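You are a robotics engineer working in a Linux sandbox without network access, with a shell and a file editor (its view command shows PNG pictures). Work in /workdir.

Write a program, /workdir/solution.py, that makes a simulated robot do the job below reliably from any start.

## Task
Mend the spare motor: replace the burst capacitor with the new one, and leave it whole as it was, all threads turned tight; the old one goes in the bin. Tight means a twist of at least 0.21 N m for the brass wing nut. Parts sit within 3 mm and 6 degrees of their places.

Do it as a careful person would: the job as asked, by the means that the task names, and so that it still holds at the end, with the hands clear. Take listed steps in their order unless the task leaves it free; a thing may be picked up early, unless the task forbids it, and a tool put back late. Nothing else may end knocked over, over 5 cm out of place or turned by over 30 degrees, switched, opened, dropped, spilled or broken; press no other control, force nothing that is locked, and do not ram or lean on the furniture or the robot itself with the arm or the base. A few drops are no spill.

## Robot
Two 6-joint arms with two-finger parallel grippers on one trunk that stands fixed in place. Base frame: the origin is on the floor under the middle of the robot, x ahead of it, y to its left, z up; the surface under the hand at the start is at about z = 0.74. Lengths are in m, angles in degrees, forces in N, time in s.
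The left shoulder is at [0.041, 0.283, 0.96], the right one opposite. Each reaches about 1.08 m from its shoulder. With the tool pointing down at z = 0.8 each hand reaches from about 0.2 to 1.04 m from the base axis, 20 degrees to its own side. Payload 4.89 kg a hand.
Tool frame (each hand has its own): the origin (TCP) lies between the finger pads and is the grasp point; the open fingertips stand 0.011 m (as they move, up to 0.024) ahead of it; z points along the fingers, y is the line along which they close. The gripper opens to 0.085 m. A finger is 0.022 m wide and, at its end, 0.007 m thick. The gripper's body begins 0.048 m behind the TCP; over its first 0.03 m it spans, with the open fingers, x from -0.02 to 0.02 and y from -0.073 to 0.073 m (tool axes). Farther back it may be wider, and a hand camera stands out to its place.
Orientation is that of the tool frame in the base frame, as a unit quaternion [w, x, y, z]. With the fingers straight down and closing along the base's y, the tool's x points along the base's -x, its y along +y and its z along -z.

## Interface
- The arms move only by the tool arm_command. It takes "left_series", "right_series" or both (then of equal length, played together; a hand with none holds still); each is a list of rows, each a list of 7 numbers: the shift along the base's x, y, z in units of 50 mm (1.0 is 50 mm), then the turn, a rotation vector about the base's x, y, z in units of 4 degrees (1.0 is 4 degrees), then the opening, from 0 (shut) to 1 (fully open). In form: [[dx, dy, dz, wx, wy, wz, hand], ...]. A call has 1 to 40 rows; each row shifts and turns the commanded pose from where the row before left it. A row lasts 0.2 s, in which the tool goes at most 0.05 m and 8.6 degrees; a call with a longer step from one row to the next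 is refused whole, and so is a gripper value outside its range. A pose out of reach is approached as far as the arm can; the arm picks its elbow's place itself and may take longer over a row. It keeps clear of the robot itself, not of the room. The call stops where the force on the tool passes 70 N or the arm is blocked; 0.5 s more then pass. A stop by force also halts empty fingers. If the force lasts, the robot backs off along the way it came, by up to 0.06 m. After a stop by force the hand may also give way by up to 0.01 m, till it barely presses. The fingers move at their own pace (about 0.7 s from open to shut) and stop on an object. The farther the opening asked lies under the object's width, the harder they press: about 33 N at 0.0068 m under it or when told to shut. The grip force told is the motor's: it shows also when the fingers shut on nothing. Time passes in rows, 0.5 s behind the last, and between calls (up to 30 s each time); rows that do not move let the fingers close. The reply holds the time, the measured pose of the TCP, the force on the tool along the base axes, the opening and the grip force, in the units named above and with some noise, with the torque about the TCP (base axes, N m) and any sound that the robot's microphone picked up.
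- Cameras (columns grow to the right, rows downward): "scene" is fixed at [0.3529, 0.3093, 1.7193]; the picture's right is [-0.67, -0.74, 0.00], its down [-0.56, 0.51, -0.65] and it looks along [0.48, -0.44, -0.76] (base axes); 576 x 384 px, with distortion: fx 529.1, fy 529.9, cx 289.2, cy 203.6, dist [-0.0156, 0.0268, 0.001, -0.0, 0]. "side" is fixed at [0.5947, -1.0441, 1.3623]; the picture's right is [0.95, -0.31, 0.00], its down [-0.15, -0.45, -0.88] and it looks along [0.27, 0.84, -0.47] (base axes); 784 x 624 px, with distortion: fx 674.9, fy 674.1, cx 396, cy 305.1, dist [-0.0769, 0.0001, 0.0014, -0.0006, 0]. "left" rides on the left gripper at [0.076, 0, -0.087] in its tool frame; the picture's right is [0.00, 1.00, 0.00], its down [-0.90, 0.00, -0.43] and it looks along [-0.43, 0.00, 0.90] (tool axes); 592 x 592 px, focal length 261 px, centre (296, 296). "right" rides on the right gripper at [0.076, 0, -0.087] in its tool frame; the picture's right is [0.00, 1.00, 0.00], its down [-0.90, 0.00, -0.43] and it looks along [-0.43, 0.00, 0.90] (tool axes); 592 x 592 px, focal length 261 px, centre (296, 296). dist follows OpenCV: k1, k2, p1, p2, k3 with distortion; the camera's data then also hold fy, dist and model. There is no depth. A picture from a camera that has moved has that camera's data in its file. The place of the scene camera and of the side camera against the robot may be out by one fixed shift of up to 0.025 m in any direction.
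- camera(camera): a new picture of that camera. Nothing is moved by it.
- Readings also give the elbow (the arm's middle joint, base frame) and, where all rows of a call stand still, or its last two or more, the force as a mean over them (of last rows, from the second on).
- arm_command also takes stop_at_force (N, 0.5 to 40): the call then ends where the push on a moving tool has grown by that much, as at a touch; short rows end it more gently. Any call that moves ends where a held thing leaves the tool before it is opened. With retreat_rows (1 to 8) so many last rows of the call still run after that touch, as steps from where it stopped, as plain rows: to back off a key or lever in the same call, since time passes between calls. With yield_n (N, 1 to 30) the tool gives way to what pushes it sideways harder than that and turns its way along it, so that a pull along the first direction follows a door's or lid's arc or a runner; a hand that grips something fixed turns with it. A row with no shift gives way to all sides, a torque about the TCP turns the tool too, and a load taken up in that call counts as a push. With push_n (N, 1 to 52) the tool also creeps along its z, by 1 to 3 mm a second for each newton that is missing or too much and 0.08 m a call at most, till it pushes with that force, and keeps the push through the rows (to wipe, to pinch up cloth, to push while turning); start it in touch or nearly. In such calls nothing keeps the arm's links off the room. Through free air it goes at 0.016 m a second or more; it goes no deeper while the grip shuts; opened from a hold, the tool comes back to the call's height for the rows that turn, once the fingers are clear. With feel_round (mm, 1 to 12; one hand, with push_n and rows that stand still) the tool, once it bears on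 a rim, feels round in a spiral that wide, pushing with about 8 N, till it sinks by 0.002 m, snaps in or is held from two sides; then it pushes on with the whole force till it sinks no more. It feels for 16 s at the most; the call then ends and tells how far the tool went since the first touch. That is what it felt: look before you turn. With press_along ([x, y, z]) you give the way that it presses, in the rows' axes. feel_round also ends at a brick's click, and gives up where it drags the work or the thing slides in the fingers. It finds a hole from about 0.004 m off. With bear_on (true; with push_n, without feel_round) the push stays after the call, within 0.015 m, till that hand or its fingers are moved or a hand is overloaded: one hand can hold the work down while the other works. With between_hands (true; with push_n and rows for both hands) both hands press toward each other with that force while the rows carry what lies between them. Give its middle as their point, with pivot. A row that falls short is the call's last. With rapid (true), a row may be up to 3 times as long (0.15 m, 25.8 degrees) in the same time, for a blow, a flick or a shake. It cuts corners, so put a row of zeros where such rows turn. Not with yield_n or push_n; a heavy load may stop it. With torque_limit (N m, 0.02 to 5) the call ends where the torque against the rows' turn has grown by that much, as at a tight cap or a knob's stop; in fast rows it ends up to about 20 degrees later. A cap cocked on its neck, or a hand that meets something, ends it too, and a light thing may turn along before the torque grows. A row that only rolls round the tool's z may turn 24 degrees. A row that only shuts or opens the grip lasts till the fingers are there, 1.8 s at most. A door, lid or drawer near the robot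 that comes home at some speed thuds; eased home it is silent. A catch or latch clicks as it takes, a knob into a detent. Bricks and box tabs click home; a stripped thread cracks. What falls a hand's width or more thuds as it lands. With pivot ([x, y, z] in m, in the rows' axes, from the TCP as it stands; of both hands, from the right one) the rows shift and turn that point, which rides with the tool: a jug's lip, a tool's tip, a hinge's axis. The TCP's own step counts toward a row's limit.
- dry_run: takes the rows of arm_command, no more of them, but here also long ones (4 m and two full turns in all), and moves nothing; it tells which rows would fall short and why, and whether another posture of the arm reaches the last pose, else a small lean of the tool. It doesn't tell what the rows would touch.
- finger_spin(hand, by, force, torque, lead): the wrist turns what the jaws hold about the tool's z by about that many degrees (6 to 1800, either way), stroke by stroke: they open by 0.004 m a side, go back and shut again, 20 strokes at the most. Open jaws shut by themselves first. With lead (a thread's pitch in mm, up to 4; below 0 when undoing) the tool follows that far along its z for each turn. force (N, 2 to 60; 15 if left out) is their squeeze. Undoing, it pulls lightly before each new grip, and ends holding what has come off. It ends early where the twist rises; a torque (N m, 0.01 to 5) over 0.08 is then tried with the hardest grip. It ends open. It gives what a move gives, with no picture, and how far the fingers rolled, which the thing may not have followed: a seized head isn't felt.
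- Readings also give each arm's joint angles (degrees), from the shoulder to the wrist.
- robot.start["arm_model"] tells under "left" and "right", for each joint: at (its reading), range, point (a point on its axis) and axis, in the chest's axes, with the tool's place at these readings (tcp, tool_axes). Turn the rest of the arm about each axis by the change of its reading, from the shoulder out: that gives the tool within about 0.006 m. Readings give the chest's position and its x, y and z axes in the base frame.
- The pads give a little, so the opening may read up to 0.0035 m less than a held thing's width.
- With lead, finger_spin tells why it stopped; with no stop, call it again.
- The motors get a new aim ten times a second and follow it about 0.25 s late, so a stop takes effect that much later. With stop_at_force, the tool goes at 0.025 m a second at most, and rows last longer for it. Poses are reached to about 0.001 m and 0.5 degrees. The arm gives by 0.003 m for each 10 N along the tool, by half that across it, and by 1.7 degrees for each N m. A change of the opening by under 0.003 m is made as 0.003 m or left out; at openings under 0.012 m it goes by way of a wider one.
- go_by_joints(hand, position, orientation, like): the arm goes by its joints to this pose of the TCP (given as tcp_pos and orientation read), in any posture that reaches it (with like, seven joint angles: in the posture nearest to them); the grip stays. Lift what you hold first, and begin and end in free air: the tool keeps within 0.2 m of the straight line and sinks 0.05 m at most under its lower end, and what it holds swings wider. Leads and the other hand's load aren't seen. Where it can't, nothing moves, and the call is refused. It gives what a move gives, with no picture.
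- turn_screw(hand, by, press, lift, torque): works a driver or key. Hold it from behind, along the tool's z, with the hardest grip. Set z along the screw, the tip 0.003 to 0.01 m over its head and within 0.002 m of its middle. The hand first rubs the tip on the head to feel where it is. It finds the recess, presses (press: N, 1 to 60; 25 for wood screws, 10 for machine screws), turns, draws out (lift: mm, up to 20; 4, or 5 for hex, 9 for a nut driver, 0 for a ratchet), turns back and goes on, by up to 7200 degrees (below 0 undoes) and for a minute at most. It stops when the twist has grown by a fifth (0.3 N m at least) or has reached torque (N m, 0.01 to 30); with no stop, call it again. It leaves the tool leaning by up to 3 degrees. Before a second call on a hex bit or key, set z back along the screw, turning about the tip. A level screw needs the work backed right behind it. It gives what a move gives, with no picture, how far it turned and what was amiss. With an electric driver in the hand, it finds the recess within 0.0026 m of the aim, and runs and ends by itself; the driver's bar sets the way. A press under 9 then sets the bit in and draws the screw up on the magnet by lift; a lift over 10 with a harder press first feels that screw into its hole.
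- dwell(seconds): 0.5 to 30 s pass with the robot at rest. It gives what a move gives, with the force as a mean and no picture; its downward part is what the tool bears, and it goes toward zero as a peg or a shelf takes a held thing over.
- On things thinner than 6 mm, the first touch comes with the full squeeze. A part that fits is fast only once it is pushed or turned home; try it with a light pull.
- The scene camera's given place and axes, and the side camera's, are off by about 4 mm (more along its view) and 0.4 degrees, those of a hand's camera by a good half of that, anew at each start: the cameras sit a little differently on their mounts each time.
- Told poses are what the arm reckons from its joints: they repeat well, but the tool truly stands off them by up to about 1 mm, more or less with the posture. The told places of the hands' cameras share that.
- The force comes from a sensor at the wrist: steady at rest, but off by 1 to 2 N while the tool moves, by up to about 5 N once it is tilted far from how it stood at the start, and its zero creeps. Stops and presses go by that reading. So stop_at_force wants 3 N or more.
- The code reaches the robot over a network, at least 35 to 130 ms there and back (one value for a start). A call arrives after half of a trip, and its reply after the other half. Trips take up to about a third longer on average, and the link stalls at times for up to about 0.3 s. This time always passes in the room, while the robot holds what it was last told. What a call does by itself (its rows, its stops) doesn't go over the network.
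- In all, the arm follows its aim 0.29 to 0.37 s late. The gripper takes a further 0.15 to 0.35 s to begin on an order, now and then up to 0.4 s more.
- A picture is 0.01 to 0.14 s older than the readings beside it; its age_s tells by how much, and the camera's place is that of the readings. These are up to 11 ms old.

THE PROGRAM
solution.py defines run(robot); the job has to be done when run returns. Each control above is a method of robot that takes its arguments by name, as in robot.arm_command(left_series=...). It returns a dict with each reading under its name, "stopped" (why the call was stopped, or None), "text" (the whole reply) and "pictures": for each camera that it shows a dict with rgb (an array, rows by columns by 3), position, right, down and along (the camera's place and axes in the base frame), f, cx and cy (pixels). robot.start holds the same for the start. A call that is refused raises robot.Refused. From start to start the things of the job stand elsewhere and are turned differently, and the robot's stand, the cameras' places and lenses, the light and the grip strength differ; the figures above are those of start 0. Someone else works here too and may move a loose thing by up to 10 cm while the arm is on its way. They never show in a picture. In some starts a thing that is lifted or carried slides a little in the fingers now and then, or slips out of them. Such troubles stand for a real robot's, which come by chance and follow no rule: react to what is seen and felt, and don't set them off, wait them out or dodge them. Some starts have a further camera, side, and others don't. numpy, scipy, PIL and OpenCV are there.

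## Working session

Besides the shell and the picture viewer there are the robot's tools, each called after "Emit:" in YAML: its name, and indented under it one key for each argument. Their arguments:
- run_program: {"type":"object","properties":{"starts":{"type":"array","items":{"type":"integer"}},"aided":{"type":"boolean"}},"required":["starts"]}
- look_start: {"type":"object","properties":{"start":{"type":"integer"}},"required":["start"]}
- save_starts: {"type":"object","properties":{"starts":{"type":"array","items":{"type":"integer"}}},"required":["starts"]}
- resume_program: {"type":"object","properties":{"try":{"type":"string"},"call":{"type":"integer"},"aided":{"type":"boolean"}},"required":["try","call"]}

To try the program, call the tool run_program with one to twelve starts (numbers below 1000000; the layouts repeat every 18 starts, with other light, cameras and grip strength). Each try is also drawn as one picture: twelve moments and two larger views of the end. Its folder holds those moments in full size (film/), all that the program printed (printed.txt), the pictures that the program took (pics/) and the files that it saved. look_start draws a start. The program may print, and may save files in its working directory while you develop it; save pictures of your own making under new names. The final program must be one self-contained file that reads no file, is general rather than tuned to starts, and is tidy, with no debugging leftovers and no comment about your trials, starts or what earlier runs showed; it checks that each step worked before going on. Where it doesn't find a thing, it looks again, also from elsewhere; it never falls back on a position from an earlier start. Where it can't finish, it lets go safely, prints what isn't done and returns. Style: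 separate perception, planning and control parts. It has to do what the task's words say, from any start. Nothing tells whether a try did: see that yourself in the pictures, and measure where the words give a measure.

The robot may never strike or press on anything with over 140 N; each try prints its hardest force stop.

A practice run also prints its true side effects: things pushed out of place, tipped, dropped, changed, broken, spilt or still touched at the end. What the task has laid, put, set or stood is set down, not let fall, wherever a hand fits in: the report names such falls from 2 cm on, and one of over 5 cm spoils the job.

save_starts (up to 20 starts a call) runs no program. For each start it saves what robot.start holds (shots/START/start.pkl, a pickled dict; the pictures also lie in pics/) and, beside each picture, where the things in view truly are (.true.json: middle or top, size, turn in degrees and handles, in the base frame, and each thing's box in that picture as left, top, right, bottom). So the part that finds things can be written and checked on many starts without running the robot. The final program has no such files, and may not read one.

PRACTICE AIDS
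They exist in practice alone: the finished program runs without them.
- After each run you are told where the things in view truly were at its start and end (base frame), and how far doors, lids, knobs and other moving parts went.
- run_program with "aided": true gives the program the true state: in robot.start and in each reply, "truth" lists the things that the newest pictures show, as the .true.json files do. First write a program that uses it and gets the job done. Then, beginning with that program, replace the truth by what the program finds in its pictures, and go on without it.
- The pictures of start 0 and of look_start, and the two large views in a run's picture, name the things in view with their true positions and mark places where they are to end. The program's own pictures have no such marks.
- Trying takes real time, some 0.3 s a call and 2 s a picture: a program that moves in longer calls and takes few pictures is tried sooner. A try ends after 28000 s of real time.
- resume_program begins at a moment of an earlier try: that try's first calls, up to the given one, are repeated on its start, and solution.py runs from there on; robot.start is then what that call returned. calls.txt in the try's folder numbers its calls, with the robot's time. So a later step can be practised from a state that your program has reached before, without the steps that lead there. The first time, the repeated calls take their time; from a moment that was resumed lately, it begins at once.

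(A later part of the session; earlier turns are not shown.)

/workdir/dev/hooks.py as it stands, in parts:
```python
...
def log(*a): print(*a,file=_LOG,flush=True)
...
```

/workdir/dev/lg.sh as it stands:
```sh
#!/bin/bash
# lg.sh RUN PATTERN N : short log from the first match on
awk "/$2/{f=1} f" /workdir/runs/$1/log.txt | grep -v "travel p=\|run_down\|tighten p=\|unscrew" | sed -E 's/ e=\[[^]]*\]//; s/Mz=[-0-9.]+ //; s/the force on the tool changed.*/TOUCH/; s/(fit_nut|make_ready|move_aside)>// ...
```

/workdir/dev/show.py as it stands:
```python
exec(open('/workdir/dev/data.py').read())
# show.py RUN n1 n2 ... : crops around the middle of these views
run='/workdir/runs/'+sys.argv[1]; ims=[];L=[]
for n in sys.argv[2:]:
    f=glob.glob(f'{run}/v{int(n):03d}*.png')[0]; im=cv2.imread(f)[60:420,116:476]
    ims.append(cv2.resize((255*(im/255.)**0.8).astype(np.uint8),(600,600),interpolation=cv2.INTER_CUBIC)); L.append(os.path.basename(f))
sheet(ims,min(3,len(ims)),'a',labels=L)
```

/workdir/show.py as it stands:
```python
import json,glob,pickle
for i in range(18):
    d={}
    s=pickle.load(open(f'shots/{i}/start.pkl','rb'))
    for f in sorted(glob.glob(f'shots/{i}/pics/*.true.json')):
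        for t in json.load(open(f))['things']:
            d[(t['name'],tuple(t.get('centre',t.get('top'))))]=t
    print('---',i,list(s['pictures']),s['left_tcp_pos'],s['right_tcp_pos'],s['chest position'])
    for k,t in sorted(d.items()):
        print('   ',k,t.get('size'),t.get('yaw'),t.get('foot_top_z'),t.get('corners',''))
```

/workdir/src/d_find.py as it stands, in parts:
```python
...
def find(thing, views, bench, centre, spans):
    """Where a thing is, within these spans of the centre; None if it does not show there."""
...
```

Emit:
run_program:
  starts: [228,229,230,231,232,233,234,235,236,237]
  aided: true

```text
start 228: the program ran to its end; ended at 3114 s after 789 calls; force stops 0; side effects: start hood on the floor; picture: runs/052_start228/film.png
truly, at the start (base frame, m): new capacitor middle [0.884, -0.492, 0.789], turned -114.0 degrees; green terminal hood middle [0.855, -0.15, 0.881], turned -90.0 degrees; brass wing nut middle [0.855, -0.094, 0.9], turned -90.0 degrees; brass wing nut middle [0.855, -0.206, 0.9], turned -90.0 degrees; burst capacitor middle [0.853, -0.15, 0.813], turned -90.0 degrees; scrap tray top [0.799, 0.121, 0.744], turned -103.0 degrees; bin middle [0.799, 0.121, 0.765], turned -103.0 degrees
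truly, at the end (base frame, m): new capacitor middle [0.853, -0.15, 0.813], turned -90.0 degrees; green terminal hood middle [-0.455, -0.148, 0.033], turned -129.0 degrees; black push-on terminal middle [0.855, -0.138, 0.866], turned -90.0 degrees; green push-on terminal middle [0.855, -0.162, 0.866], turned -90.0 degrees; brass wing nut middle [0.731, 0.016, 0.751], turned 64.0 degrees; brass wing nut middle [0.733, -0.258, 0.749], turned -180.0 degrees; burst capacitor middle [0.844, 0.303, 0.793], turned -84.0 degrees; scrap tray top [0.845, 0.304, 0.744], turned -101.0 degrees
  drop hood [-109. -264.   22.]
  trouble: the hood slipped out of the fingers 448
  drop burst capacitor [-87.  35.  31.]
  trouble: the bin is not where it was 588
  drop burst capacitor [-135.   39.   19.]
  trouble: the bin is not where it was 720
  drop new capacitor [ -25. -271.   56.]
  trouble: the new capacitor slipped out of the fingers 912
  drop new capacitor [-0. -0. 79.]
  trouble: the new capacitor slipped out of the fingers 969
  drop hood [-44.  -0. 175.]
  trouble: the hood slipped out of the fingers 1233
  trouble: the hood does not show clearly 1583
  trouble: the hood does not show clearly 2070
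  trouble: the hood is not to be seen 2412
  trouble: the hood does not show clearly 2796
  trouble: the hood does not show clearly 3074
Stopped because the hood does not show clearly. Not done: put the hood back.

start 229: the program ran to its end; ended at 692 s after 226 calls; force stops 0; side effects: none; picture: runs/052_start229/film.png
truly, at the start (base frame, m): new capacitor middle [0.691, -0.275, 0.789], turned -169.0 degrees; green terminal hood middle [0.755, -0.05, 0.881], turned -90.0 degrees; brass wing nut middle [0.755, 0.006, 0.9], turned -90.0 degrees; brass wing nut middle [0.755, -0.106, 0.9], turned -90.0 degrees; burst capacitor middle [0.753, -0.05, 0.813], turned -90.0 degrees; scrap tray top [0.797, 0.296, 0.744], turned -99.0 degrees; black motor lead middle [0.81, 0.005, 0.829]; bin middle [0.797, 0.296, 0.765], turned -99.0 degrees
truly, at the end (base frame, m): new capacitor middle [0.691, -0.275, 0.789], turned -169.0 degrees; green terminal hood middle [0.871, -0.24, 0.774], turned -86.0 degrees; black push-on terminal middle [0.755, -0.038, 0.866], turned -90.0 degrees; green push-on terminal middle [0.755, -0.062, 0.866], turned -90.0 degrees; brass wing nut middle [0.633, 0.058, 0.749], turned 0.0 degrees; brass wing nut middle [0.633, -0.157, 0.749], turned -180.0 degrees; burst capacitor middle [0.753, -0.05, 0.813], turned -90.0 degrees; scrap tray top [0.797, 0.296, 0.744], turned -99.0 degrees
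  drop hood [  34. -164.   64.]
  trouble: the hood slipped out of the fingers 440
  trouble: the hood is not where it was 517
  trouble: the hood is not where it was 555
  trouble: the hood is not where it was 592
  trouble: the jaws missed the hood 640
  trouble: the hood is not where it was 680
Stopped because the hood is not where it was. Not done: take off the hood; pull the right terminal; pull the left terminal; put the burst capacitor in the bin; seat the new capacitor; push on the right terminal; push on the left terminal; put the hood back.

start 230: the program ran to its end; ended at 1900 s after 578 calls; force stops 0; side effects: none; picture: runs/052_start230/film.png
truly, at the start (base frame, m): new capacitor middle [0.816, -0.417, 0.789], turned 102.0 degrees; green terminal hood middle [0.805, -0.1, 0.881], turned -90.0 degrees; brass wing nut middle [0.805, -0.044, 0.9], turned -90.0 degrees; brass wing nut middle [0.805, -0.156, 0.9], turned -90.0 degrees; burst capacitor middle [0.803, -0.1, 0.813], turned -90.0 degrees; scrap tray top [0.913, 0.185, 0.744], turned -116.0 degrees
truly, at the end (base frame, m): new capacitor middle [0.776, -0.142, 0.805], turned -109.0 degrees; green terminal hood middle [0.64, -0.107, 0.77], turned -79.0 degrees; black push-on terminal middle [0.815, 0.03, 0.774], turned -105.0 degrees; green push-on terminal middle [0.817, -0.23, 0.774], turned -77.0 degrees; brass wing nut middle [0.683, 0.007, 0.749], turned -180.0 degrees; brass wing nut middle [0.683, -0.204, 0.749], turned -152.0 degrees; burst capacitor middle [0.957, 0.229, 0.793], turned -45.0 degrees; scrap tray top [0.957, 0.231, 0.744], turned -125.0 degrees
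  drop hood [-87.  -0.  37.]
  trouble: the hood slipped out of the fingers 440
  drop burst capacitor [-88. 188.  13.]
  trouble: the bin is not where it was 613
  drop burst capacitor [ 48. 274.  61.]
  trouble: the burst capacitor slipped out of the fingers 709
  drop new capacitor [ -33. -262.   14.]
  trouble: the right hand was stopped in row 21 (right hand): the force on the tool changed by as much as was asked; the  859
  drop new capacitor [-106. -140.   31.]
  trouble: the new capacitor is not to be seen 1069
  trouble: the new capacitor is not to be seen 1234
  trouble: the new capacitor is not to be seen 1392
  trouble: the new capacitor is not to be seen 1549
  trouble: the new capacitor is not to be seen 1865
Stopped because the new capacitor is not to be seen. Not done: seat the new capacitor; push on the right terminal; push on the left terminal; put the hood back.

start 231: the program ran to its end; ended at 1496 s after 368 calls; force stops 0; side effects: start hood on the floor; picture: runs/052_start231/film.png
truly, at the start (base frame, m): new capacitor middle [0.86, -0.283, 0.789], turned 135.0 degrees; green terminal hood middle [0.855, -0.05, 0.881], turned -90.0 degrees; brass wing nut middle [0.855, 0.006, 0.9], turned -90.0 degrees; brass wing nut middle [0.855, -0.106, 0.9], turned -90.0 degrees; burst capacitor middle [0.853, -0.05, 0.813], turned -90.0 degrees; scrap tray top [0.873, 0.293, 0.744], turned -67.0 degrees; bin middle [0.873, 0.293, 0.765], turned -67.0 degrees
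truly, at the end (base frame, m): new capacitor middle [0.86, -0.283, 0.789], turned 135.0 degrees; green terminal hood middle [0.46, -0.035, 0.03], turned -10.0 degrees; black push-on terminal middle [0.855, -0.038, 0.866], turned -90.0 degrees; green push-on terminal middle [0.855, -0.062, 0.866], turned -90.0 degrees; brass wing nut middle [0.733, 0.058, 0.749], turned 0.0 degrees; brass wing nut middle [0.733, -0.157, 0.749], turned 180.0 degrees; burst capacitor middle [0.853, -0.05, 0.813], turned -90.0 degrees; scrap tray top [0.873, 0.293, 0.744], turned -67.0 degrees
  drop hood [-87. -10.  37.]
  trouble: the hood slipped out of the fingers 431
  trouble: the hood is not to be seen 587
  trouble: the hood is not to be seen 781
  trouble: the hood is not to be seen 975
  trouble: the hood is not to be seen 1169
  trouble: the hood is not to be seen 1456
Stopped because the hood is not to be seen. Not done: take off the hood; pull the right terminal; pull the left terminal; put the burst capacitor in the bin; seat the new capacitor; push on the right terminal; push on the left terminal; put the hood back.

start 232: the program ran to its end; ended at 1938 s after 567 calls; force stops 0; side effects: start new on the floor; start nut on the floor; picture: runs/052_start232/film.png
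truly, at the start (base frame, m): new capacitor middle [0.691, -0.169, 0.789], turned 101.0 degrees; green terminal hood middle [0.805, 0.0, 0.881], turned -90.0 degrees; brass wing nut middle [0.805, 0.056, 0.9], turned -90.0 degrees; brass wing nut middle [0.805, -0.056, 0.9], turned -90.0 degrees; burst capacitor middle [0.803, 0.0, 0.813], turned -90.0 degrees; scrap tray top [0.932, 0.327, 0.744], turned -105.0 degrees
truly, at the end (base frame, m): new capacitor middle [0.348, 0.004, 0.023], turned 75.0 degrees; green terminal hood middle [0.707, 0.236, 0.773], turned -98.0 degrees; black push-on terminal middle [0.814, 0.131, 0.774], turned -104.0 degrees; green push-on terminal middle [0.816, -0.131, 0.774], turned -77.0 degrees; brass wing nut middle [0.683, 0.108, 0.749], turned 0.0 degrees; brass wing nut middle [0.45, -0.496, 0.006], turned -155.0 degrees; burst capacitor middle [0.931, 0.325, 0.793], turned -90.0 degrees; scrap tray top [0.932, 0.327, 0.744], turned -105.0 degrees
  drop hood [-110.  264.   23.]
  trouble: the hood slipped out of the fingers 462
  drop burst capacitor [-77.   0.  61.]
  trouble: the burst capacitor slipped out of the fingers 602
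  drop burst capacitor [-89.  30.  25.]
  trouble: the burst capacitor slipped out of the fingers 675
  drop new capacitor [-98. -61.  31.]
  trouble: the new capacitor is not down on its seat 1026
  trouble: the new capacitor does not show clearly 1371
  trouble: the hood is not where it was 1604
  trouble: the left hand was stopped in row 4 (left hand): the force on the tool changed by as much as was asked; the com 1657
  trouble: the new capacitor does not show clearly 1868
  trouble: the new capacitor is not where it was 1927
Stopped because the new capacitor is not where it was. Not done: seat the new capacitor; push on the right terminal; push on the left terminal; put the hood back.

start 233: the program ran to its end; ended at 1078 s after 410 calls; force stops 0; side effects: none; picture: runs/052_start233/film.png
truly, at the start (base frame, m): new capacitor middle [0.855, -0.218, 0.789], turned -103.0 degrees; green terminal hood middle [0.855, 0.05, 0.881], turned -90.0 degrees; brass wing nut middle [0.855, 0.106, 0.9], turned -90.0 degrees; brass wing nut middle [0.855, -0.006, 0.9], turned -90.0 degrees; burst capacitor middle [0.853, 0.05, 0.813], turned -90.0 degrees; scrap tray top [0.868, 0.364, 0.744], turned -96.0 degrees; bin middle [0.868, 0.364, 0.765], turned -96.0 degrees; black motor lead middle [0.91, 0.104, 0.829]
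truly, at the end (base frame, m): new capacitor middle [0.853, 0.05, 0.813], turned -90.0 degrees; green terminal hood middle [0.856, 0.05, 0.881], turned -90.0 degrees; brass wing nut middle [0.733, 0.158, 0.749], turned 0.0 degrees; brass wing nut middle [0.716, -0.056, 0.749], turned -20.0 degrees; burst capacitor middle [0.838, 0.33, 0.793], turned -90.0 degrees; scrap tray top [0.868, 0.364, 0.744], turned -96.0 degrees
  drop hood [-91. -31.  36.]
  trouble: the hood slipped out of the fingers 454
  drop burst capacitor [-16. 280.  62.]
  trouble: the burst capacitor slipped out of the fingers 621
  drop new capacitor [ -87. -145.   49.]
  trouble: the new capacitor slipped out of the fingers 699
  drop new capacitor [-88.  -1.  37.]
  trouble: the new capacitor slipped out of the fingers 760
  drop hood [-110. -249.   19.]
  trouble: the hood slipped out of the fingers 986

start 234: the program ran to its end; ended at 1356 s after 499 calls; force stops 0; side effects: none; picture: runs/052_start234/film.png
truly, at the start (base frame, m): new capacitor middle [0.775, -0.314, 0.789], turned -133.0 degrees; green terminal hood middle [0.855, -0.1, 0.881], turned -90.0 degrees; brass wing nut middle [0.855, -0.044, 0.9], turned -90.0 degrees; brass wing nut middle [0.855, -0.156, 0.9], turned -90.0 degrees; burst capacitor middle [0.853, -0.1, 0.813], turned -90.0 degrees; scrap tray top [0.88, 0.193, 0.744], turned -54.0 degrees
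truly, at the end (base frame, m): new capacitor middle [0.853, -0.1, 0.813], turned -90.0 degrees; green terminal hood middle [0.855, -0.1, 0.881], turned -90.0 degrees; black push-on terminal middle [0.855, -0.088, 0.866], turned -89.0 degrees; green push-on terminal middle [0.855, -0.112, 0.866], turned -89.0 degrees; brass wing nut middle [0.733, 0.009, 0.749], turned 179.0 degrees; brass wing nut middle [0.721, -0.16, 0.749], turned 180.0 degrees; burst capacitor middle [0.91, 0.172, 0.767], turned -72.0 degrees; scrap tray top [0.883, 0.194, 0.744], turned -53.0 degrees
  drop hood [ 11. -66. 174.]
  trouble: the hood slipped out of the fingers 429
  drop burst capacitor [-61. 213.  61.]
  trouble: the burst capacitor slipped out of the fingers 644
  drop burst capacitor [ 10. 278.  65.]
  trouble: the burst capacitor slipped out of the fingers 706
  trouble: the new capacitor slipped out of the fingers 820
  drop new capacitor [-78.   0.  60.]
  trouble: the new capacitor slipped out of the fingers 957
  drop hood [ -98. -240.   13.]
  trouble: the hood slipped out of the fingers 1282

start 235: the program ran to its end; ended at 2191 s after 658 calls; force stops 0; side effects: start hood on the floor; picture: runs/052_start235/film.png
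truly, at the start (base frame, m): new capacitor middle [0.736, -0.424, 0.789], turned 160.0 degrees; green terminal hood middle [0.855, -0.1, 0.881], turned -90.0 degrees; brass wing nut middle [0.855, -0.044, 0.9], turned -90.0 degrees; brass wing nut middle [0.855, -0.156, 0.9], turned -90.0 degrees; burst capacitor middle [0.853, -0.1, 0.813], turned -90.0 degrees; scrap tray top [0.835, 0.189, 0.744], turned -117.0 degrees
truly, at the end (base frame, m): new capacitor middle [0.853, -0.1, 0.813], turned -90.0 degrees; green terminal hood middle [0.382, 0.189, 0.033], turned -34.0 degrees; black push-on terminal middle [0.855, -0.088, 0.866], turned -89.0 degrees; green push-on terminal middle [0.855, -0.112, 0.866], turned -90.0 degrees; brass wing nut middle [0.733, 0.009, 0.749], turned -180.0 degrees; brass wing nut middle [0.731, -0.213, 0.749], turned -178.0 degrees; burst capacitor middle [0.852, 0.195, 0.793], turned 124.0 degrees; scrap tray top [0.836, 0.192, 0.744], turned -118.0 degrees
  drop hood [-88. -50.  31.]
  trouble: the hood slipped out of the fingers 426
  drop burst capacitor [-87.  77.  30.]
  trouble: the burst capacitor slipped out of the fingers 585
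  drop burst capacitor [-59. 167.  37.]
  trouble: the burst capacitor slipped out of the fingers 662
  drop new capacitor [-116. -235.   14.]
  trouble: the right hand was stopped in row 3 (right hand): the force on the tool changed by as much as was asked; the c 913
  drop new capacitor [-108.    1.   13.]
  trouble: the right hand was stopped in row 12 (right hand): the force on the tool changed by as much as was asked; the  984
  drop hood [-65.   0. 152.]
  trouble: the hood slipped out of the fingers 1210
  trouble: the hood is not to be seen 1371
  trouble: the hood is not to be seen 1566
  trouble: the hood is not to be seen 1762
  trouble: the hood is not to be seen 1956
  trouble: the hood is not to be seen 2151
Stopped because the hood is not to be seen. Not done: put the hood back.

start 236: the program ran to its end; ended at 1454 s after 471 calls; force stops 0; side effects: none; picture: runs/052_start236/film.png
truly, at the start (base frame, m): new capacitor middle [0.748, -0.175, 0.789], turned -61.0 degrees; green terminal hood middle [0.755, 0.0, 0.881], turned -90.0 degrees; brass wing nut middle [0.755, 0.056, 0.9], turned -90.0 degrees; brass wing nut middle [0.755, -0.056, 0.9], turned -90.0 degrees; burst capacitor middle [0.753, 0.0, 0.813], turned -90.0 degrees; scrap tray top [0.809, 0.324, 0.744], turned -87.0 degrees; green motor lead middle [0.81, -0.055, 0.829]
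truly, at the end (base frame, m): new capacitor middle [0.75, -0.009, 0.833], turned -88.0 degrees; green terminal hood middle [0.646, 0.263, 0.773], turned -90.0 degrees; black push-on terminal middle [0.766, 0.132, 0.774], turned -104.0 degrees; green push-on terminal middle [0.726, -0.13, 0.774], turned -66.0 degrees; brass wing nut middle [0.633, 0.108, 0.749], turned 0.0 degrees; brass wing nut middle [0.634, -0.109, 0.749], turned -179.0 degrees; burst capacitor middle [0.809, 0.323, 0.793], turned -91.0 degrees; scrap tray top [0.809, 0.324, 0.744], turned -87.0 degrees
  drop hood [-108.  210.   23.]
  trouble: the hood slipped out of the fingers 452
  drop burst capacitor [-88. 166.  62.]
  trouble: the burst capacitor slipped out of the fingers 614
  drop burst capacitor [-88. 167.  40.]
  trouble: the burst capacitor slipped out of the fingers 675
  drop new capacitor [ 0.  1. 79.]
  trouble: the new capacitor slipped out of the fingers 813
  trouble: the new capacitor is not to be seen 967
  trouble: the new capacitor is not where it was 1162
  trouble: the right hand was stopped in row 4 (right hand): the force on the tool changed by as much as was asked; the c 1281
  trouble: the new capacitor is not where it was 1405
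  trouble: the new capacitor is not where it was 1443
Stopped because the new capacitor is not where it was. Not done: seat the new capacitor; push on the right terminal; push on the left terminal; put the hood back.

start 237: the program ran to its end; ended at 979 s after 384 calls; force stops 0; side effects: none; picture: runs/052_start237/film.png
truly, at the start (base frame, m): new capacitor middle [0.647, -0.218, 0.789], turned 30.0 degrees; green terminal hood middle [0.755, -0.15, 0.881], turned -90.0 degrees; brass wing nut middle [0.755, -0.094, 0.9], turned -90.0 degrees; brass wing nut middle [0.755, -0.206, 0.9], turned -90.0 degrees; burst capacitor middle [0.753, -0.15, 0.813], turned -90.0 degrees; scrap tray top [0.689, 0.131, 0.744], turned -62.0 degrees; green motor lead middle [0.81, -0.205, 0.829]; bin middle [0.689, 0.131, 0.765], turned -62.0 degrees
truly, at the end (base frame, m): new capacitor middle [0.724, -0.109, 0.805], turned -68.0 degrees; green terminal hood middle [0.771, -0.426, 0.773], turned -93.0 degrees; black push-on terminal middle [0.767, -0.019, 0.774], turned -105.0 degrees; green push-on terminal middle [0.766, -0.281, 0.774], turned -76.0 degrees; brass wing nut middle [0.633, -0.09, 0.749], turned 1.0 degrees; brass wing nut middle [0.657, -0.342, 0.749], turned -180.0 degrees; burst capacitor middle [0.688, 0.129, 0.793], turned -91.0 degrees; scrap tray top [0.689, 0.131, 0.744], turned -62.0 degrees
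  drop hood [  -2. -267.   23.]
  trouble: the hood slipped out of the fingers 454
  drop burst capacitor [-77.  -0.  61.]
  trouble: the burst capacitor slipped out of the fingers 578
  drop burst capacitor [-89. 134.  60.]
  trouble: the burst capacitor slipped out of the fingers 659
  drop new capacitor [-94. -58.  32.]
  trouble: the new capacitor slipped out of the fingers 822
  trouble: the new capacitor is not where it was 852
  trouble: the new capacitor is not where it was 882
  trouble: the new capacitor is not where it was 910
  trouble: the new capacitor is not where it was 939
  trouble: the new capacitor is not where it was 968
Stopped because the new capacitor is not where it was. Not done: seat the new capacitor; push on the right terminal; push on the left terminal; put the hood back.
```

```bash
cd /workdir; grep -B4 -A8 "DROP hood" runs/052_start231/log.txt | sed -E 's/ e=\[[^]]*\]//; s/Mz=[-0-9.]+ //' | cut -c1-200; echo; grep -h "  held " runs/0{1[5-9],[234][0-9]}_start*/log.txt runs/051*/log.txt | python -c "
import sys,re
for l in sys.stdin:
    m=re.match(r'  held (.*?) \[(.*?)\] ([\d.]+) \[(.*?)\]',l); d=[float(x) for x in m[2].split()]
    if max(map(abs,d))>2.5: print(m[1],d,m[3],m[4])
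" | head -50
```

```text
417 r remove_hood>take>grip>set_jaws p=[853.  -50.6 919.9] yaw=-0.2 lean=[-0.  -8.1] F=[0.1, -0.4, 0.5] w=23.9   
422 r remove_hood>lift p=[853.2 -50.2 980.9] yaw=-0.2 lean=[-0.  -8.1] F=[0.2, -0.6, -1.6] w=23.9 h=61.0  
427 r remove_hood>park>set_down>bring>travel p=[766.  -59.9 848.9] yaw=-0.3 lean=[-0.  -8.3] F=[0.5, -0.7, -1.3] w=23.9 h=-71.0  
429 r remove_hood>park>set_down>bring>travel p=[765.9 -59.9 849. ] yaw=-0.3 lean=[-0.  -8.3] F=[0.4, -0.5, 0.1] w=32.9 h=-70.9 ['thud'] 
  DROP hood [767.9 -59.9 777.5] y-0.2 t0 row 14/29 unit frame [-87. -10.  37.]
431 r remove_hood>park>set_down>bring>travel p=[765.9 -59.9 849. ] yaw=-0.3 lean=[-0.  -8.3] F=[0.5, -0.4, 0.2] w=0.0 h=-70.9  
  TROUBLE the hood slipped out of the fingers
433 r recover>back_off p=[765.6 -60.1 888.1] yaw=-0.3 lean=[-0.  -8.3] F=[0.4, -0.6, -0.1] w=0.0   
STEP 4 take off the hood call 178 state 24
437 r remove_hood>examine>examine>views_of>travel p=[782.2 -35.5 902.7] yaw=60.3 lean=[0.1 0.1] F=[0.3, -0.4, 0.0] w=85.3   
  LOOK 027_r_remove_hood-examine hood [([0.46, -0.035, 0.03], -10.0, 133)]
441 r remove_hood>examine>examine>views_of>travel p=[782.1 -83.9 903.1] yaw=-59.7 lean=[ 0.3 -0. ] F=[0.6, -0.2, 0.2] w=85.3   
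  LOOK 028_r_remove_hood-examine hood [([0.46, -0.035, 0.03], -10.0, 133)]

hood [-1.6, -0.0, 4.4] 1.9 0.45, 0.75
right terminal [-4.6, -0.1, 7.7] 3.5 0.52, 0.8
left terminal [-4.7, 0.1, 6.4] 0.4 0.5, 0.76
right terminal [-5.2, 0.0, 8.6] 3.4 0.61, 0.83
right terminal [-6.4, 0.1, 7.4] 23.5 0.43, 0.66
hood [-7.3, 0.1, -1.3] 8.1 0.33, 0.72
hood [-12.0, -0.1, 0.8] 11.9 0.26, 0.33
hood [-5.0, -0.0, 14.8] 6.3 0.37, 0.48
hood [-4.3, -0.0, -0.9] 4.8 0.23, 0.67
new capacitor [2.3, 0.1, 14.2] 1.6 0.17, 0.3
new capacitor [4.2, -0.2, 15.6] 3.5 0.08, 0.38
burst capacitor [-1.0, -0.1, 2.9] 0.4 0.28, 0.38
burst capacitor [0.2, -0.2, 3.7] 5.2 0.4, 0.53
left terminal [-0.1, 0.0, -3.8] 0.0 0.33, 0.91
left wing nut [0.9, 2.3, 3.0] 15.3 0.25, 0.32
left wing nut [3.1, 0.7, -0.9] 24.0 0.27, 0.27
new capacitor [1.4, 0.0, 14.5] 0.8 0.23, 0.74
hood [-3.5, 0.1, -0.8] 4.0 0.29, 0.65
new capacitor [0.6, -0.0, 15.3] 2.5 0.15, 0.38
new capacitor [1.7, -0.0, 6.9] 2.2 0.36, 0.51
right terminal [-1.1, -0.0, -3.5] 0.0 0.09, 0.25
right terminal [0.8, -0.0, 2.8] 0.0 0.33, 0.43
right terminal [0.7, 0.0, 2.7] 0.0 0.31, 0.42
right terminal [1.5, 0.1, 2.8] 0.0 0.23, 0.32
right terminal [5.2, -0.0, 4.3] 0.0 0.22, 0.33
right terminal [4.4, 0.0, 3.5] 0.0 0.14, 0.24
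right terminal [3.2, -0.0, 3.7] 0.0 0.16, 0.33
right terminal [4.5, 0.0, 3.8] 0.0 0.18, 0.27
right terminal [4.4, 0.0, 3.9] 0.0 0.1, 0.3
right terminal [4.3, 0.0, 3.9] 0.0 0.1, 0.23
right terminal [5.0, 0.0, 3.4] 0.0 0.09, 0.24
right terminal [5.1, 0.0, 3.5] 0.0 0.11, 0.33
right terminal [-4.8, -0.0, 5.2] 0.0 0.49, 0.76
burst capacitor [-9.7, 1.2, 1.3] 12.6 0.3, 0.42
left wing nut [5.5, 0.4, 4.9] 21.5 0.15, 0.36
hood [-6.7, 0.2, -0.1] 7.7 0.19, 0.67
burst capacitor [0.3, -0.0, 2.8] 3.8 0.42, 0.52
right terminal [0.3, 0.0, 2.7] 0.0 0.08, 0.78
hood [-2.6, -0.1, -0.1] 2.9 0.39, 0.79
new capacitor [7.4, 0.0, 10.5] 5.6 0.16, 0.4
burst capacitor [0.1, 0.8, -4.9] 3.6 0.37, 0.51
```

```bash
cd /workdir; python - <<'E'
import glob,re
for f in sorted(glob.glob('runs/0*_start*/log.txt')):
    if int(f[5:8])<15: continue
    L=open(f).read().split('\n'); 
    for i,l in enumerate(L):
        m=re.match(r'  held (.*?) \[(.*?)\] ([\d.]+) \[(.*?)\]',l)
        if not m or 'terminal' in m[1]: continue
        d=[float(x) for x in m[2].split()]
        if max(map(abs,d))>2.5 or float(m[3])>4:
            recent=any('DROP' in x for x in L[max(0,i-12):i]); pin=any('carry_off' in x or 'move_aside' in x for x in L[max(0,i-5):i])
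            if not recent and not pin: print(f[5:-8],m[1],d,m[3],m[4],l[l.find('ERR'):])
E
sed -n 1,30p dev/slips.py
```

```text
018_start0 hood [-1.6, -0.0, 4.4] 1.9 0.45, 0.75 ERR [0.3 0.3 0.8] -0.3
018_start15 right wing nut [0.1, 0.0, -0.0] 4.2 0.26, 0.27 ERR [-0.8 -0.3  1. ] 24.6
019_start0 hood [-7.3, 0.1, -1.3] 8.1 0.33, 0.72 ERR [-0.2 -0.3  0.1] 0.2
019_start0 left wing nut [-0.0, 0.0, -0.1] 13.5 0.69, 0.69 ERR [-0.5 -0.3  0. ] 0.1
019_start5 hood [-12.0, -0.1, 0.8] 11.9 0.26, 0.33 ERR [ 6.5 -2.1 -1.5] 179.2
019_start5 hood [-5.0, -0.0, 14.8] 6.3 0.37, 0.48 ERR [  7.1  -3.  -17.1] 179.1
019_start8 hood [-4.3, -0.0, -0.9] 4.8 0.23, 0.67 ERR [ 1.3 -0.4  0.6] -0.1
019_start8 left wing nut [-0.0, 0.0, -0.0] 13.7 0.61, 0.61 ERR [ 0.7 -0.1 -0.4] 0.7
027_start2 burst capacitor [-1.0, -0.1, 2.9] 0.4 0.28, 0.38 ERR [ 0.5 -1.7 -1.5] -0.5
027_start4 burst capacitor [0.2, -0.2, 3.7] 5.2 0.4, 0.53 ERR [ 0.2 -0.6 -1. ] 1.8
027_start4 right wing nut [-0.1, 0.1, -0.2] 5.4 0.56, 0.56 ERR [-0.3 -0.9  0.1] 0.4
041_start6 new capacitor [1.4, 0.0, 14.5] 0.8 0.23, 0.74 ERR [-0.3 -1.4  0.5] -0.6
041_start8 right wing nut [-0.0, 0.1, -0.1] 21.6 0.63, 0.63 ERR [0.8 0.2 1.1] -1.2
041_start8 hood [-3.5, 0.1, -0.8] 4.0 0.29, 0.65 ERR [ 0.9 -0.7  0.3] 0.1
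042_start12 right wing nut [-0.1, 0.1, -0.4] 21.3 0.72, 0.72 ERR [-0.3  0.2  0.9] -0.0
042_start9 left wing nut [0.0, 0.0, 0.1] 13.7 0.52, 0.52 ERR [-0.6 -0.   1.3] 0.5
044_start9 left wing nut [-0.2, 0.0, -0.6] 13.8 0.56, 0.58 ERR [ 0.1 -0.   0.1] 0.3
045_start199 left wing nut [-0.1, 0.0, -0.3] 7.4 0.51, 0.52 ERR [-0.5  0.2  0.9] -1.0
045_start200 burst capacitor [-9.7, 1.2, 1.3] 12.6 0.3, 0.42 ERR [-0.1 -4.3 30.3] 10.3
047_start205 left wing nut [-0.0, -0.0, -0.1] 27.0 0.3, 0.33 ERR [-2.6  5.1  1.3] -11.5
047_start205 left wing nut [0.1, -0.0, 0.1] 17.0 0.28, 0.28 ERR [-1.1  2.1  0.8] 0.6
047_start205 left wing nut [0.1, 0.0, 0.2] 17.8 0.27, 0.27 ERR [-0.7  2.1  0. ] 0.9
047_start205 left wing nut [-0.0, -0.1, -0.0] 17.8 0.28, 0.25 ERR [-0.4  1.4  0.7] 2.0
047_start209 hood [-6.7, 0.2, -0.1] 7.7 0.19, 0.67 ERR [ 0.4  0.5 -0. ] -0.0
047_start209 burst capacitor [0.3, -0.0, 2.8] 3.8 0.42, 0.52 ERR [-0.3  0.1 -0.5] -0.3
047_start213 hood [-2.6, -0.1, -0.1] 2.9 0.39, 0.79 ERR [ 0.3 -0.   0.2] 0.1
049_start204 burst capacitor [0.4, -0.1, -0.3] 15.1 0.41, 0.44  
052_start228 burst capacitor [0.8, -0.1, 1.7] 13.2 0.39, 0.51 ERR [-0.1  0.4  0.6] -15.0
052_start228 burst capacitor [0.1, 0.0, -0.1] 8.1 0.5, 0.49 ERR [0.1 0.8 0.3] -6.2
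052_start230 burst capacitor [-0.3, -1.2, -0.6] 8.1 0.46, 0.53 ERR [ 0.3 -0.1 -0.6] 0.4
052_start233 right wing nut [-0.1, 0.1, -0.3] 20.9 0.59, 0.6 ERR [ 0.4  0.3 -0.3] -0.0
052_start237 left wing nut [0.0, 0.0, 0.0] 22.0 0.58, 0.58 ERR [-0.2  0.5  1. ] -0.9
import glob,re,sys,os
n=0;tot=0
for f in sorted(glob.glob('/workdir/runs/*/log.txt')):
    L=open(f).read().split('\n'); run=f.split('/')[-2]
    if int(run[:3])<int(sys.argv[1]): continue
    if not any(l.startswith('STEP 0') for l in L): continue
    tot+=1; step=None
    for i,l in enumerate(L):
        if l.startswith('STEP'): step=l.split()[1]
        if 'TROUBLE' in l and ('slipped' in l or 'left the tool' in l):
            if any('DROP' in x for x in L[i-3:i]): continue
            p=[x for x in L[i-3:i] if ' p=[' in x][-1]
            m=re.search(r'^(\d+) \w (\S+) p=\[([^]]*)\]',p); h=re.search(r'h=([-0-9.]+)',p)
            later=[x for x in L[i+1:] if x.startswith('STEP')]
            same=sum(1 for x in later if x.split()[1]==step)
            print(run,step,l[14:32],m.group(2)[-28:],m.group(3),h and h.group(1),'retries',same,'next' if any(x.split()[1]!=step for x in later) else 'END'); n+=1
print(n,tot)
```

```bash
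cd /workdir; dev/lg.sh 052_start229 "DROP hood" 24 200; python dev/show.py 052_start229 27 28 30
```

```text
  DROP hood [ 788.9 -214.3  804.5] y-0.0 t0 row 18/29 unit frame [  34. -164.   64.]
  TROUBLE the hood slipped out of the fingers
443 r recover>back_off p=[ 789.1 -214.7  917.1] yaw=-0.1 lean=[-0.  -0.1] F=[-0.3, -0.2, -0.6] w=0.0   
STEP 4 take off the hood call 171 state 24
  LOOK 027_r_remove_hood-examine hood [([0.866, -0.241, 0.774], -83.0, 157)]
  LOOK 028_r_remove_hood-examine hood [([0.866, -0.241, 0.774], -83.0, 157)]
  find hood (0.015, 0.015) None [0.05, 0.05, 0.05, 0.06, 0.07, 0.04, 0.04, 0.06, 0.07, 0.03, 0.04, 0.06, 0.07, 0.05] 12.1s 
  find hood (0.13, 0.13) [ 879.4 -245.4  802.4] y-46.0 t157 [0.31, 0.16, 0.09, 0.1, 0.14, 0.4, 0.11, 0.19, 0.1, 0.14, 0.4, 0.1, 0.07, 0.18] 50.6s ERR [ 1.  -0.2 -2.3] -53.0
  LOOK 029_r_remove_hood-examine hood [([0.866, -0.241, 0.774], -83.0, 157)]
  LOOK 030_r_remove_hood-examine hood [([0.866, -0.241, 0.774], -83.0, 157)]
  find hood (0.015, 0.015) [ 872.7 -244.9  741.9] y6.9 t3 [0.47, 0.4] 1.9s ERR [ 5.5 -2.6  0.8] -0.1
  LOOK 031_r_remove_hood-tell_sides_apart hood [([0.866, -0.241, 0.774], -83.0, 157)]
  LOOK 032_r_remove_hood-grip hood [([0.866, -0.241, 0.774], -83.0, 157)]
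  adjusted hood None [0.25] 0.1s 
  TROUBLE the hood is not where it was
520 r recover>back_off p=[ 876.1 -288.5  872.3] yaw=96.6 lean=[29.9  3.4] F=[-0.5, 1.0, 1.0] w=50.4   
STEP 4 take off the hood call 184 state 44
  LOOK 033_r_remove_hood-examine hood [([0.866, -0.241, 0.774], -83.0, 157)]
  LOOK 034_r_remove_hood-examine hood [([0.866, -0.241, 0.774], -83.0, 157)]
  find hood (0.015, 0.015) [ 871.4 -244.8  741.2] y7.1 t1 [0.47, 0.41] 1.5s ERR [ 5.1 -3.3  0.1] 0.1
  LOOK 035_r_remove_hood-tell_sides_apart hood [([0.866, -0.241, 0.774], -83.0, 157)]
  LOOK 036_r_remove_hood-grip hood [([0.866, -0.241, 0.774], -83.0, 157)]
  adjusted hood None [0.27] 0.1s 
  TROUBLE the hood is not where it was
```

View /workdir/v/a.png

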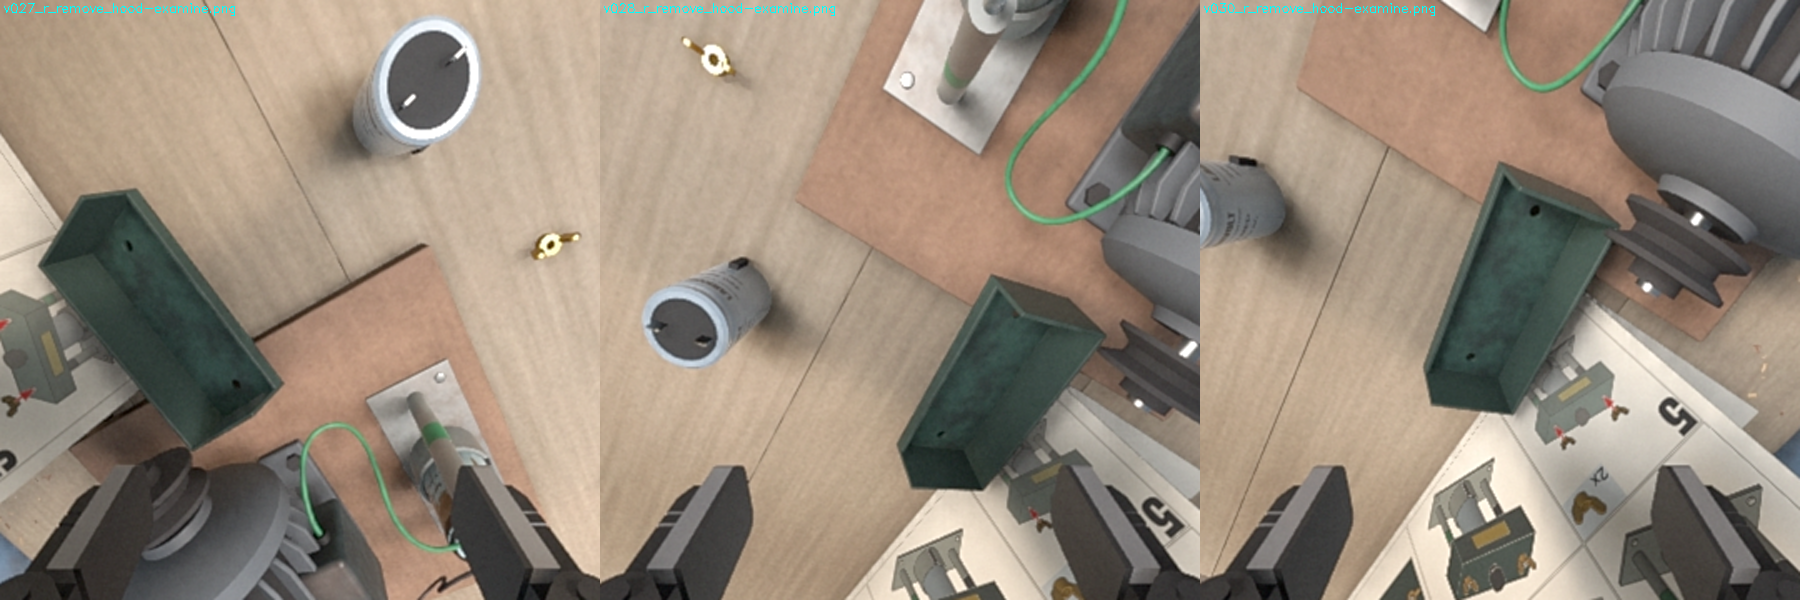

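```bash
cd /workdir; for s in 230 237 236; do echo == $s; n=$(grep -n "DROP new" runs/052_start$s/log.txt | tail -1 | cut -d: -f1); tail -n +$n runs/052_start$s/log.txt | grep -v "examine>.*travel p=" | sed -E 's/ e=\[[^]]*\]//; s/Mz=[-0-9.]+ //; s/the force on the tool changed.*/TOUCH/; s/(seat_new|make_ready|move_aside)>//g; s/new capacitor/NC/' | cut -c1-170 | head -16; done
```

```text
== 230
  DROP NC [ 697.9 -239.7  770.9] y-65.6 t0 row 6/25 unit frame [-106. -140.   31.]
924 r insert>bring>travel p=[ 697.5 -239.7  855.3] yaw=24.4 lean=[-0.   0.2] F=[-0.1, -0.3, -0.3] w=1.3 h=6.9  
  LOOK 077_r_seat_new-bring NC [([0.698, -0.238, 0.789], -156.0, 0)]
  held NC [ 3.   0.2 15.1] 3.1 [0.3, 0.43] 0.2s ERR [-1.8 -0.1 15.7] -1.2
933 r insert>bring>creep p=[ 801.8 -102.7  895.8] yaw=91.5 lean=[2.4 0.4] F=[-1.8, -1.6, -0.3] w=2.5 h=32.3  
934 r insert>bring>creep p=[ 804.1 -101.7  893.3] yaw=91.3 lean=[2.3 0.4] F=[-2.4, -1.3, -0.8] w=2.7 h=29.8  
936 r insert>bring>creep p=[ 803.8 -101.3  893.2] yaw=91.9 lean=[2.5 0.1] F=[-2.0, -1.1, -0.2] w=2.7 h=29.7  
939 r insert>lower p=[ 803.8 -101.3  860.4] yaw=92.1 lean=[ 2.8 -0.1] F=[-0.9, 0.0, 0.7] w=1.3 h=-3.1  
940 r let_go>set_jaws p=[ 804.1 -101.5  860.1] yaw=92.1 lean=[ 2.7 -0.2] F=[0.0, 0.2, -0.3] w=62.5   
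943 r let_go>back_off p=[ 804.  -101.4  899.9] yaw=92.1 lean=[ 2.7 -0.2] F=[0.1, -0.1, -0.6] w=62.5   
  LOOK 078_r_seat_new-examine NC [([0.776, -0.142, 0.805], -109.0, 56)]
  LOOK 079_r_seat_new-examine NC [([0.776, -0.142, 0.805], -109.0, 56)]
  find NC (0.015, 0.015) None [0.18, 0.18, 0.18, 0.15, 0.24, 0.24, 0.22] 1.4s 
  find NC (0.13, 0.13) None [0.22, 0.1, 0.1, 0.09, 0.07, 0.15, 0.1, 0.21, 0.1, 0.1, 0.08, 0.17, 0.12, 0.13] 7.7s 
  LOOK 080_r_seat_new-overview NC [([0.776, -0.142, 0.805], -109.0, 56)]
  LOOK 081_r_seat_new-overview NC [([0.776, -0.142, 0.805], -109.0, 56)]
== 237
  DROP NC [ 660.3 -208.4  772.2] y105.4 t0 row 3/20 unit frame [-94. -58.  32.]
808 r insert>bring>travel p=[ 660.3 -208.3  855.7] yaw=15.3 lean=[ 0.3 -0.2] F=[-0.3, -0.6, 1.0] w=1.1 h=7.7  
  LOOK 062_r_seat_new-bring NC [([0.661, -0.21, 0.789], 15.0, 0)]
  held NC [ 2.5 -0.  14.8] 2.7 [0.33, 0.42] 0.2s ERR [-1.2 -0.4 17.4] 2.3
815 r insert>bring>creep p=[ 755.9 -150.3  892.5] yaw=-92.0 lean=[-2.3 -0.3] F=[-1.8, 0.0, 1.6] w=3.0 h=29.7  
816 r insert>bring>creep p=[ 754.6 -149.6  891.6] yaw=-92.4 lean=[-2.2 -0. ] F=[-1.9, -0.3, 0.6] w=2.3 h=28.8  
817 r insert>bring>creep p=[ 754.5 -150.   892.6] yaw=-92.3 lean=[-1.9 -0.2] F=[-1.5, -0.4, 0.2] w=1.9 h=29.8  
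820 r insert>lower p=[ 755.6 -149.7  860. ] yaw=-92.3 lean=[-2.1 -0.6] F=[0.0, -0.5, 1.0] w=0.0 h=-2.8  the held thing left the tool; the commanded pose is now the 
822 r insert>lower p=[ 755.5 -149.6  860. ] yaw=-92.3 lean=[-2.1 -0.6] F=[-0.1, -0.7, 0.7] w=0.0 h=-2.8  
  TROUBLE the NC slipped out of the fingers
824 r recover>back_off p=[ 755.5 -149.7  899.6] yaw=-92.3 lean=[-2.1 -0.6] F=[0.3, -0.6, 0.5] w=0.0   
STEP 8 seat the NC call 327 state 28
  LOOK 063_r_seat_new-examine NC [([0.724, -0.109, 0.805], -68.0, 57)]
  LOOK 064_r_seat_new-examine NC [([0.724, -0.109, 0.805], -68.0, 57)]
  find NC (0.015, 0.015) [ 742.9 -115.1  749.7] y-11.5 t4 [0.25, 0.27, 0.21, 0.15, 0.21, 0.23, 0.2, 0.24, 0.24, 0.23, 0.37] 3.6s ERR [15.9 -9.9 -6.4] -33.5
844 r find_key>views_of>travel p=[ 748.4 -100.2  910. ] yaw=-110.3 lean=[-0.  -0.2] F=[-0.3, 0.4, 1.5] w=84.7   
== 236
  DROP NC [755.3   0.8 819.4] y-0.1 t0 row 21/23 unit frame [ 0.  1. 79.]
813 r insert>bring>travel p=[755.7   1.  903.7] yaw=44.8 lean=[ 0.5 -0. ] F=[-0.4, 0.3, 0.5] w=0.0 h=55.0  
  TROUBLE the NC slipped out of the fingers
816 r recover>back_off p=[755.8   1.2 944.4] yaw=44.8 lean=[ 0.5 -0. ] F=[-0.2, 0.3, 0.0] w=0.0   
STEP 8 seat the NC call 328 state 28
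  LOOK 064_l_seat_new-examine NC [([0.744, -0.012, 0.833], -84.0, 22)]
  LOOK 065_l_seat_new-examine NC [([0.744, -0.012, 0.833], -84.0, 22)]
  find NC (0.015, 0.015) None [0.17, 0.16, 0.2, 0.15, 0.13, 0.13, 0.18, 0.22, 0.15, 0.25, 0.28] 3.2s 
  find NC (0.13, 0.13) None [0.17, 0.24, 0.06, 0.11, 0.09, 0.05, 0.16, 0.23, 0.06, 0.1, 0.13, 0.05, 0.2, 0.16] 14.1s 
  LOOK 066_r_seat_new-overview NC [([0.744, -0.012, 0.833], -84.0, 22)]
  LOOK 067_r_seat_new-overview NC [([0.744, -0.012, 0.833], -84.0, 22)]
  LOOK 068_l_seat_new-overview NC [([0.744, -0.012, 0.833], -84.0, 22)]
  LOOK 069_l_seat_new-overview NC [([0.744, -0.012, 0.833], -84.0, 22)]
  find NC (0.3, 0.55) None [0.13, 0.13, 0.2, 0.14, 0.16, 0.13, 0.12, 0.13, 0.18, 0.15, 0.13, 0.18, 0.12, 0.13] 37.8s 
  LOOK 070_r_seat_new-overview NC [([0.744, -0.012, 0.833], -84.0, 22)]
  LOOK 071_r_seat_new-overview NC [([0.744, -0.012, 0.833], -84.0, 22)]
```

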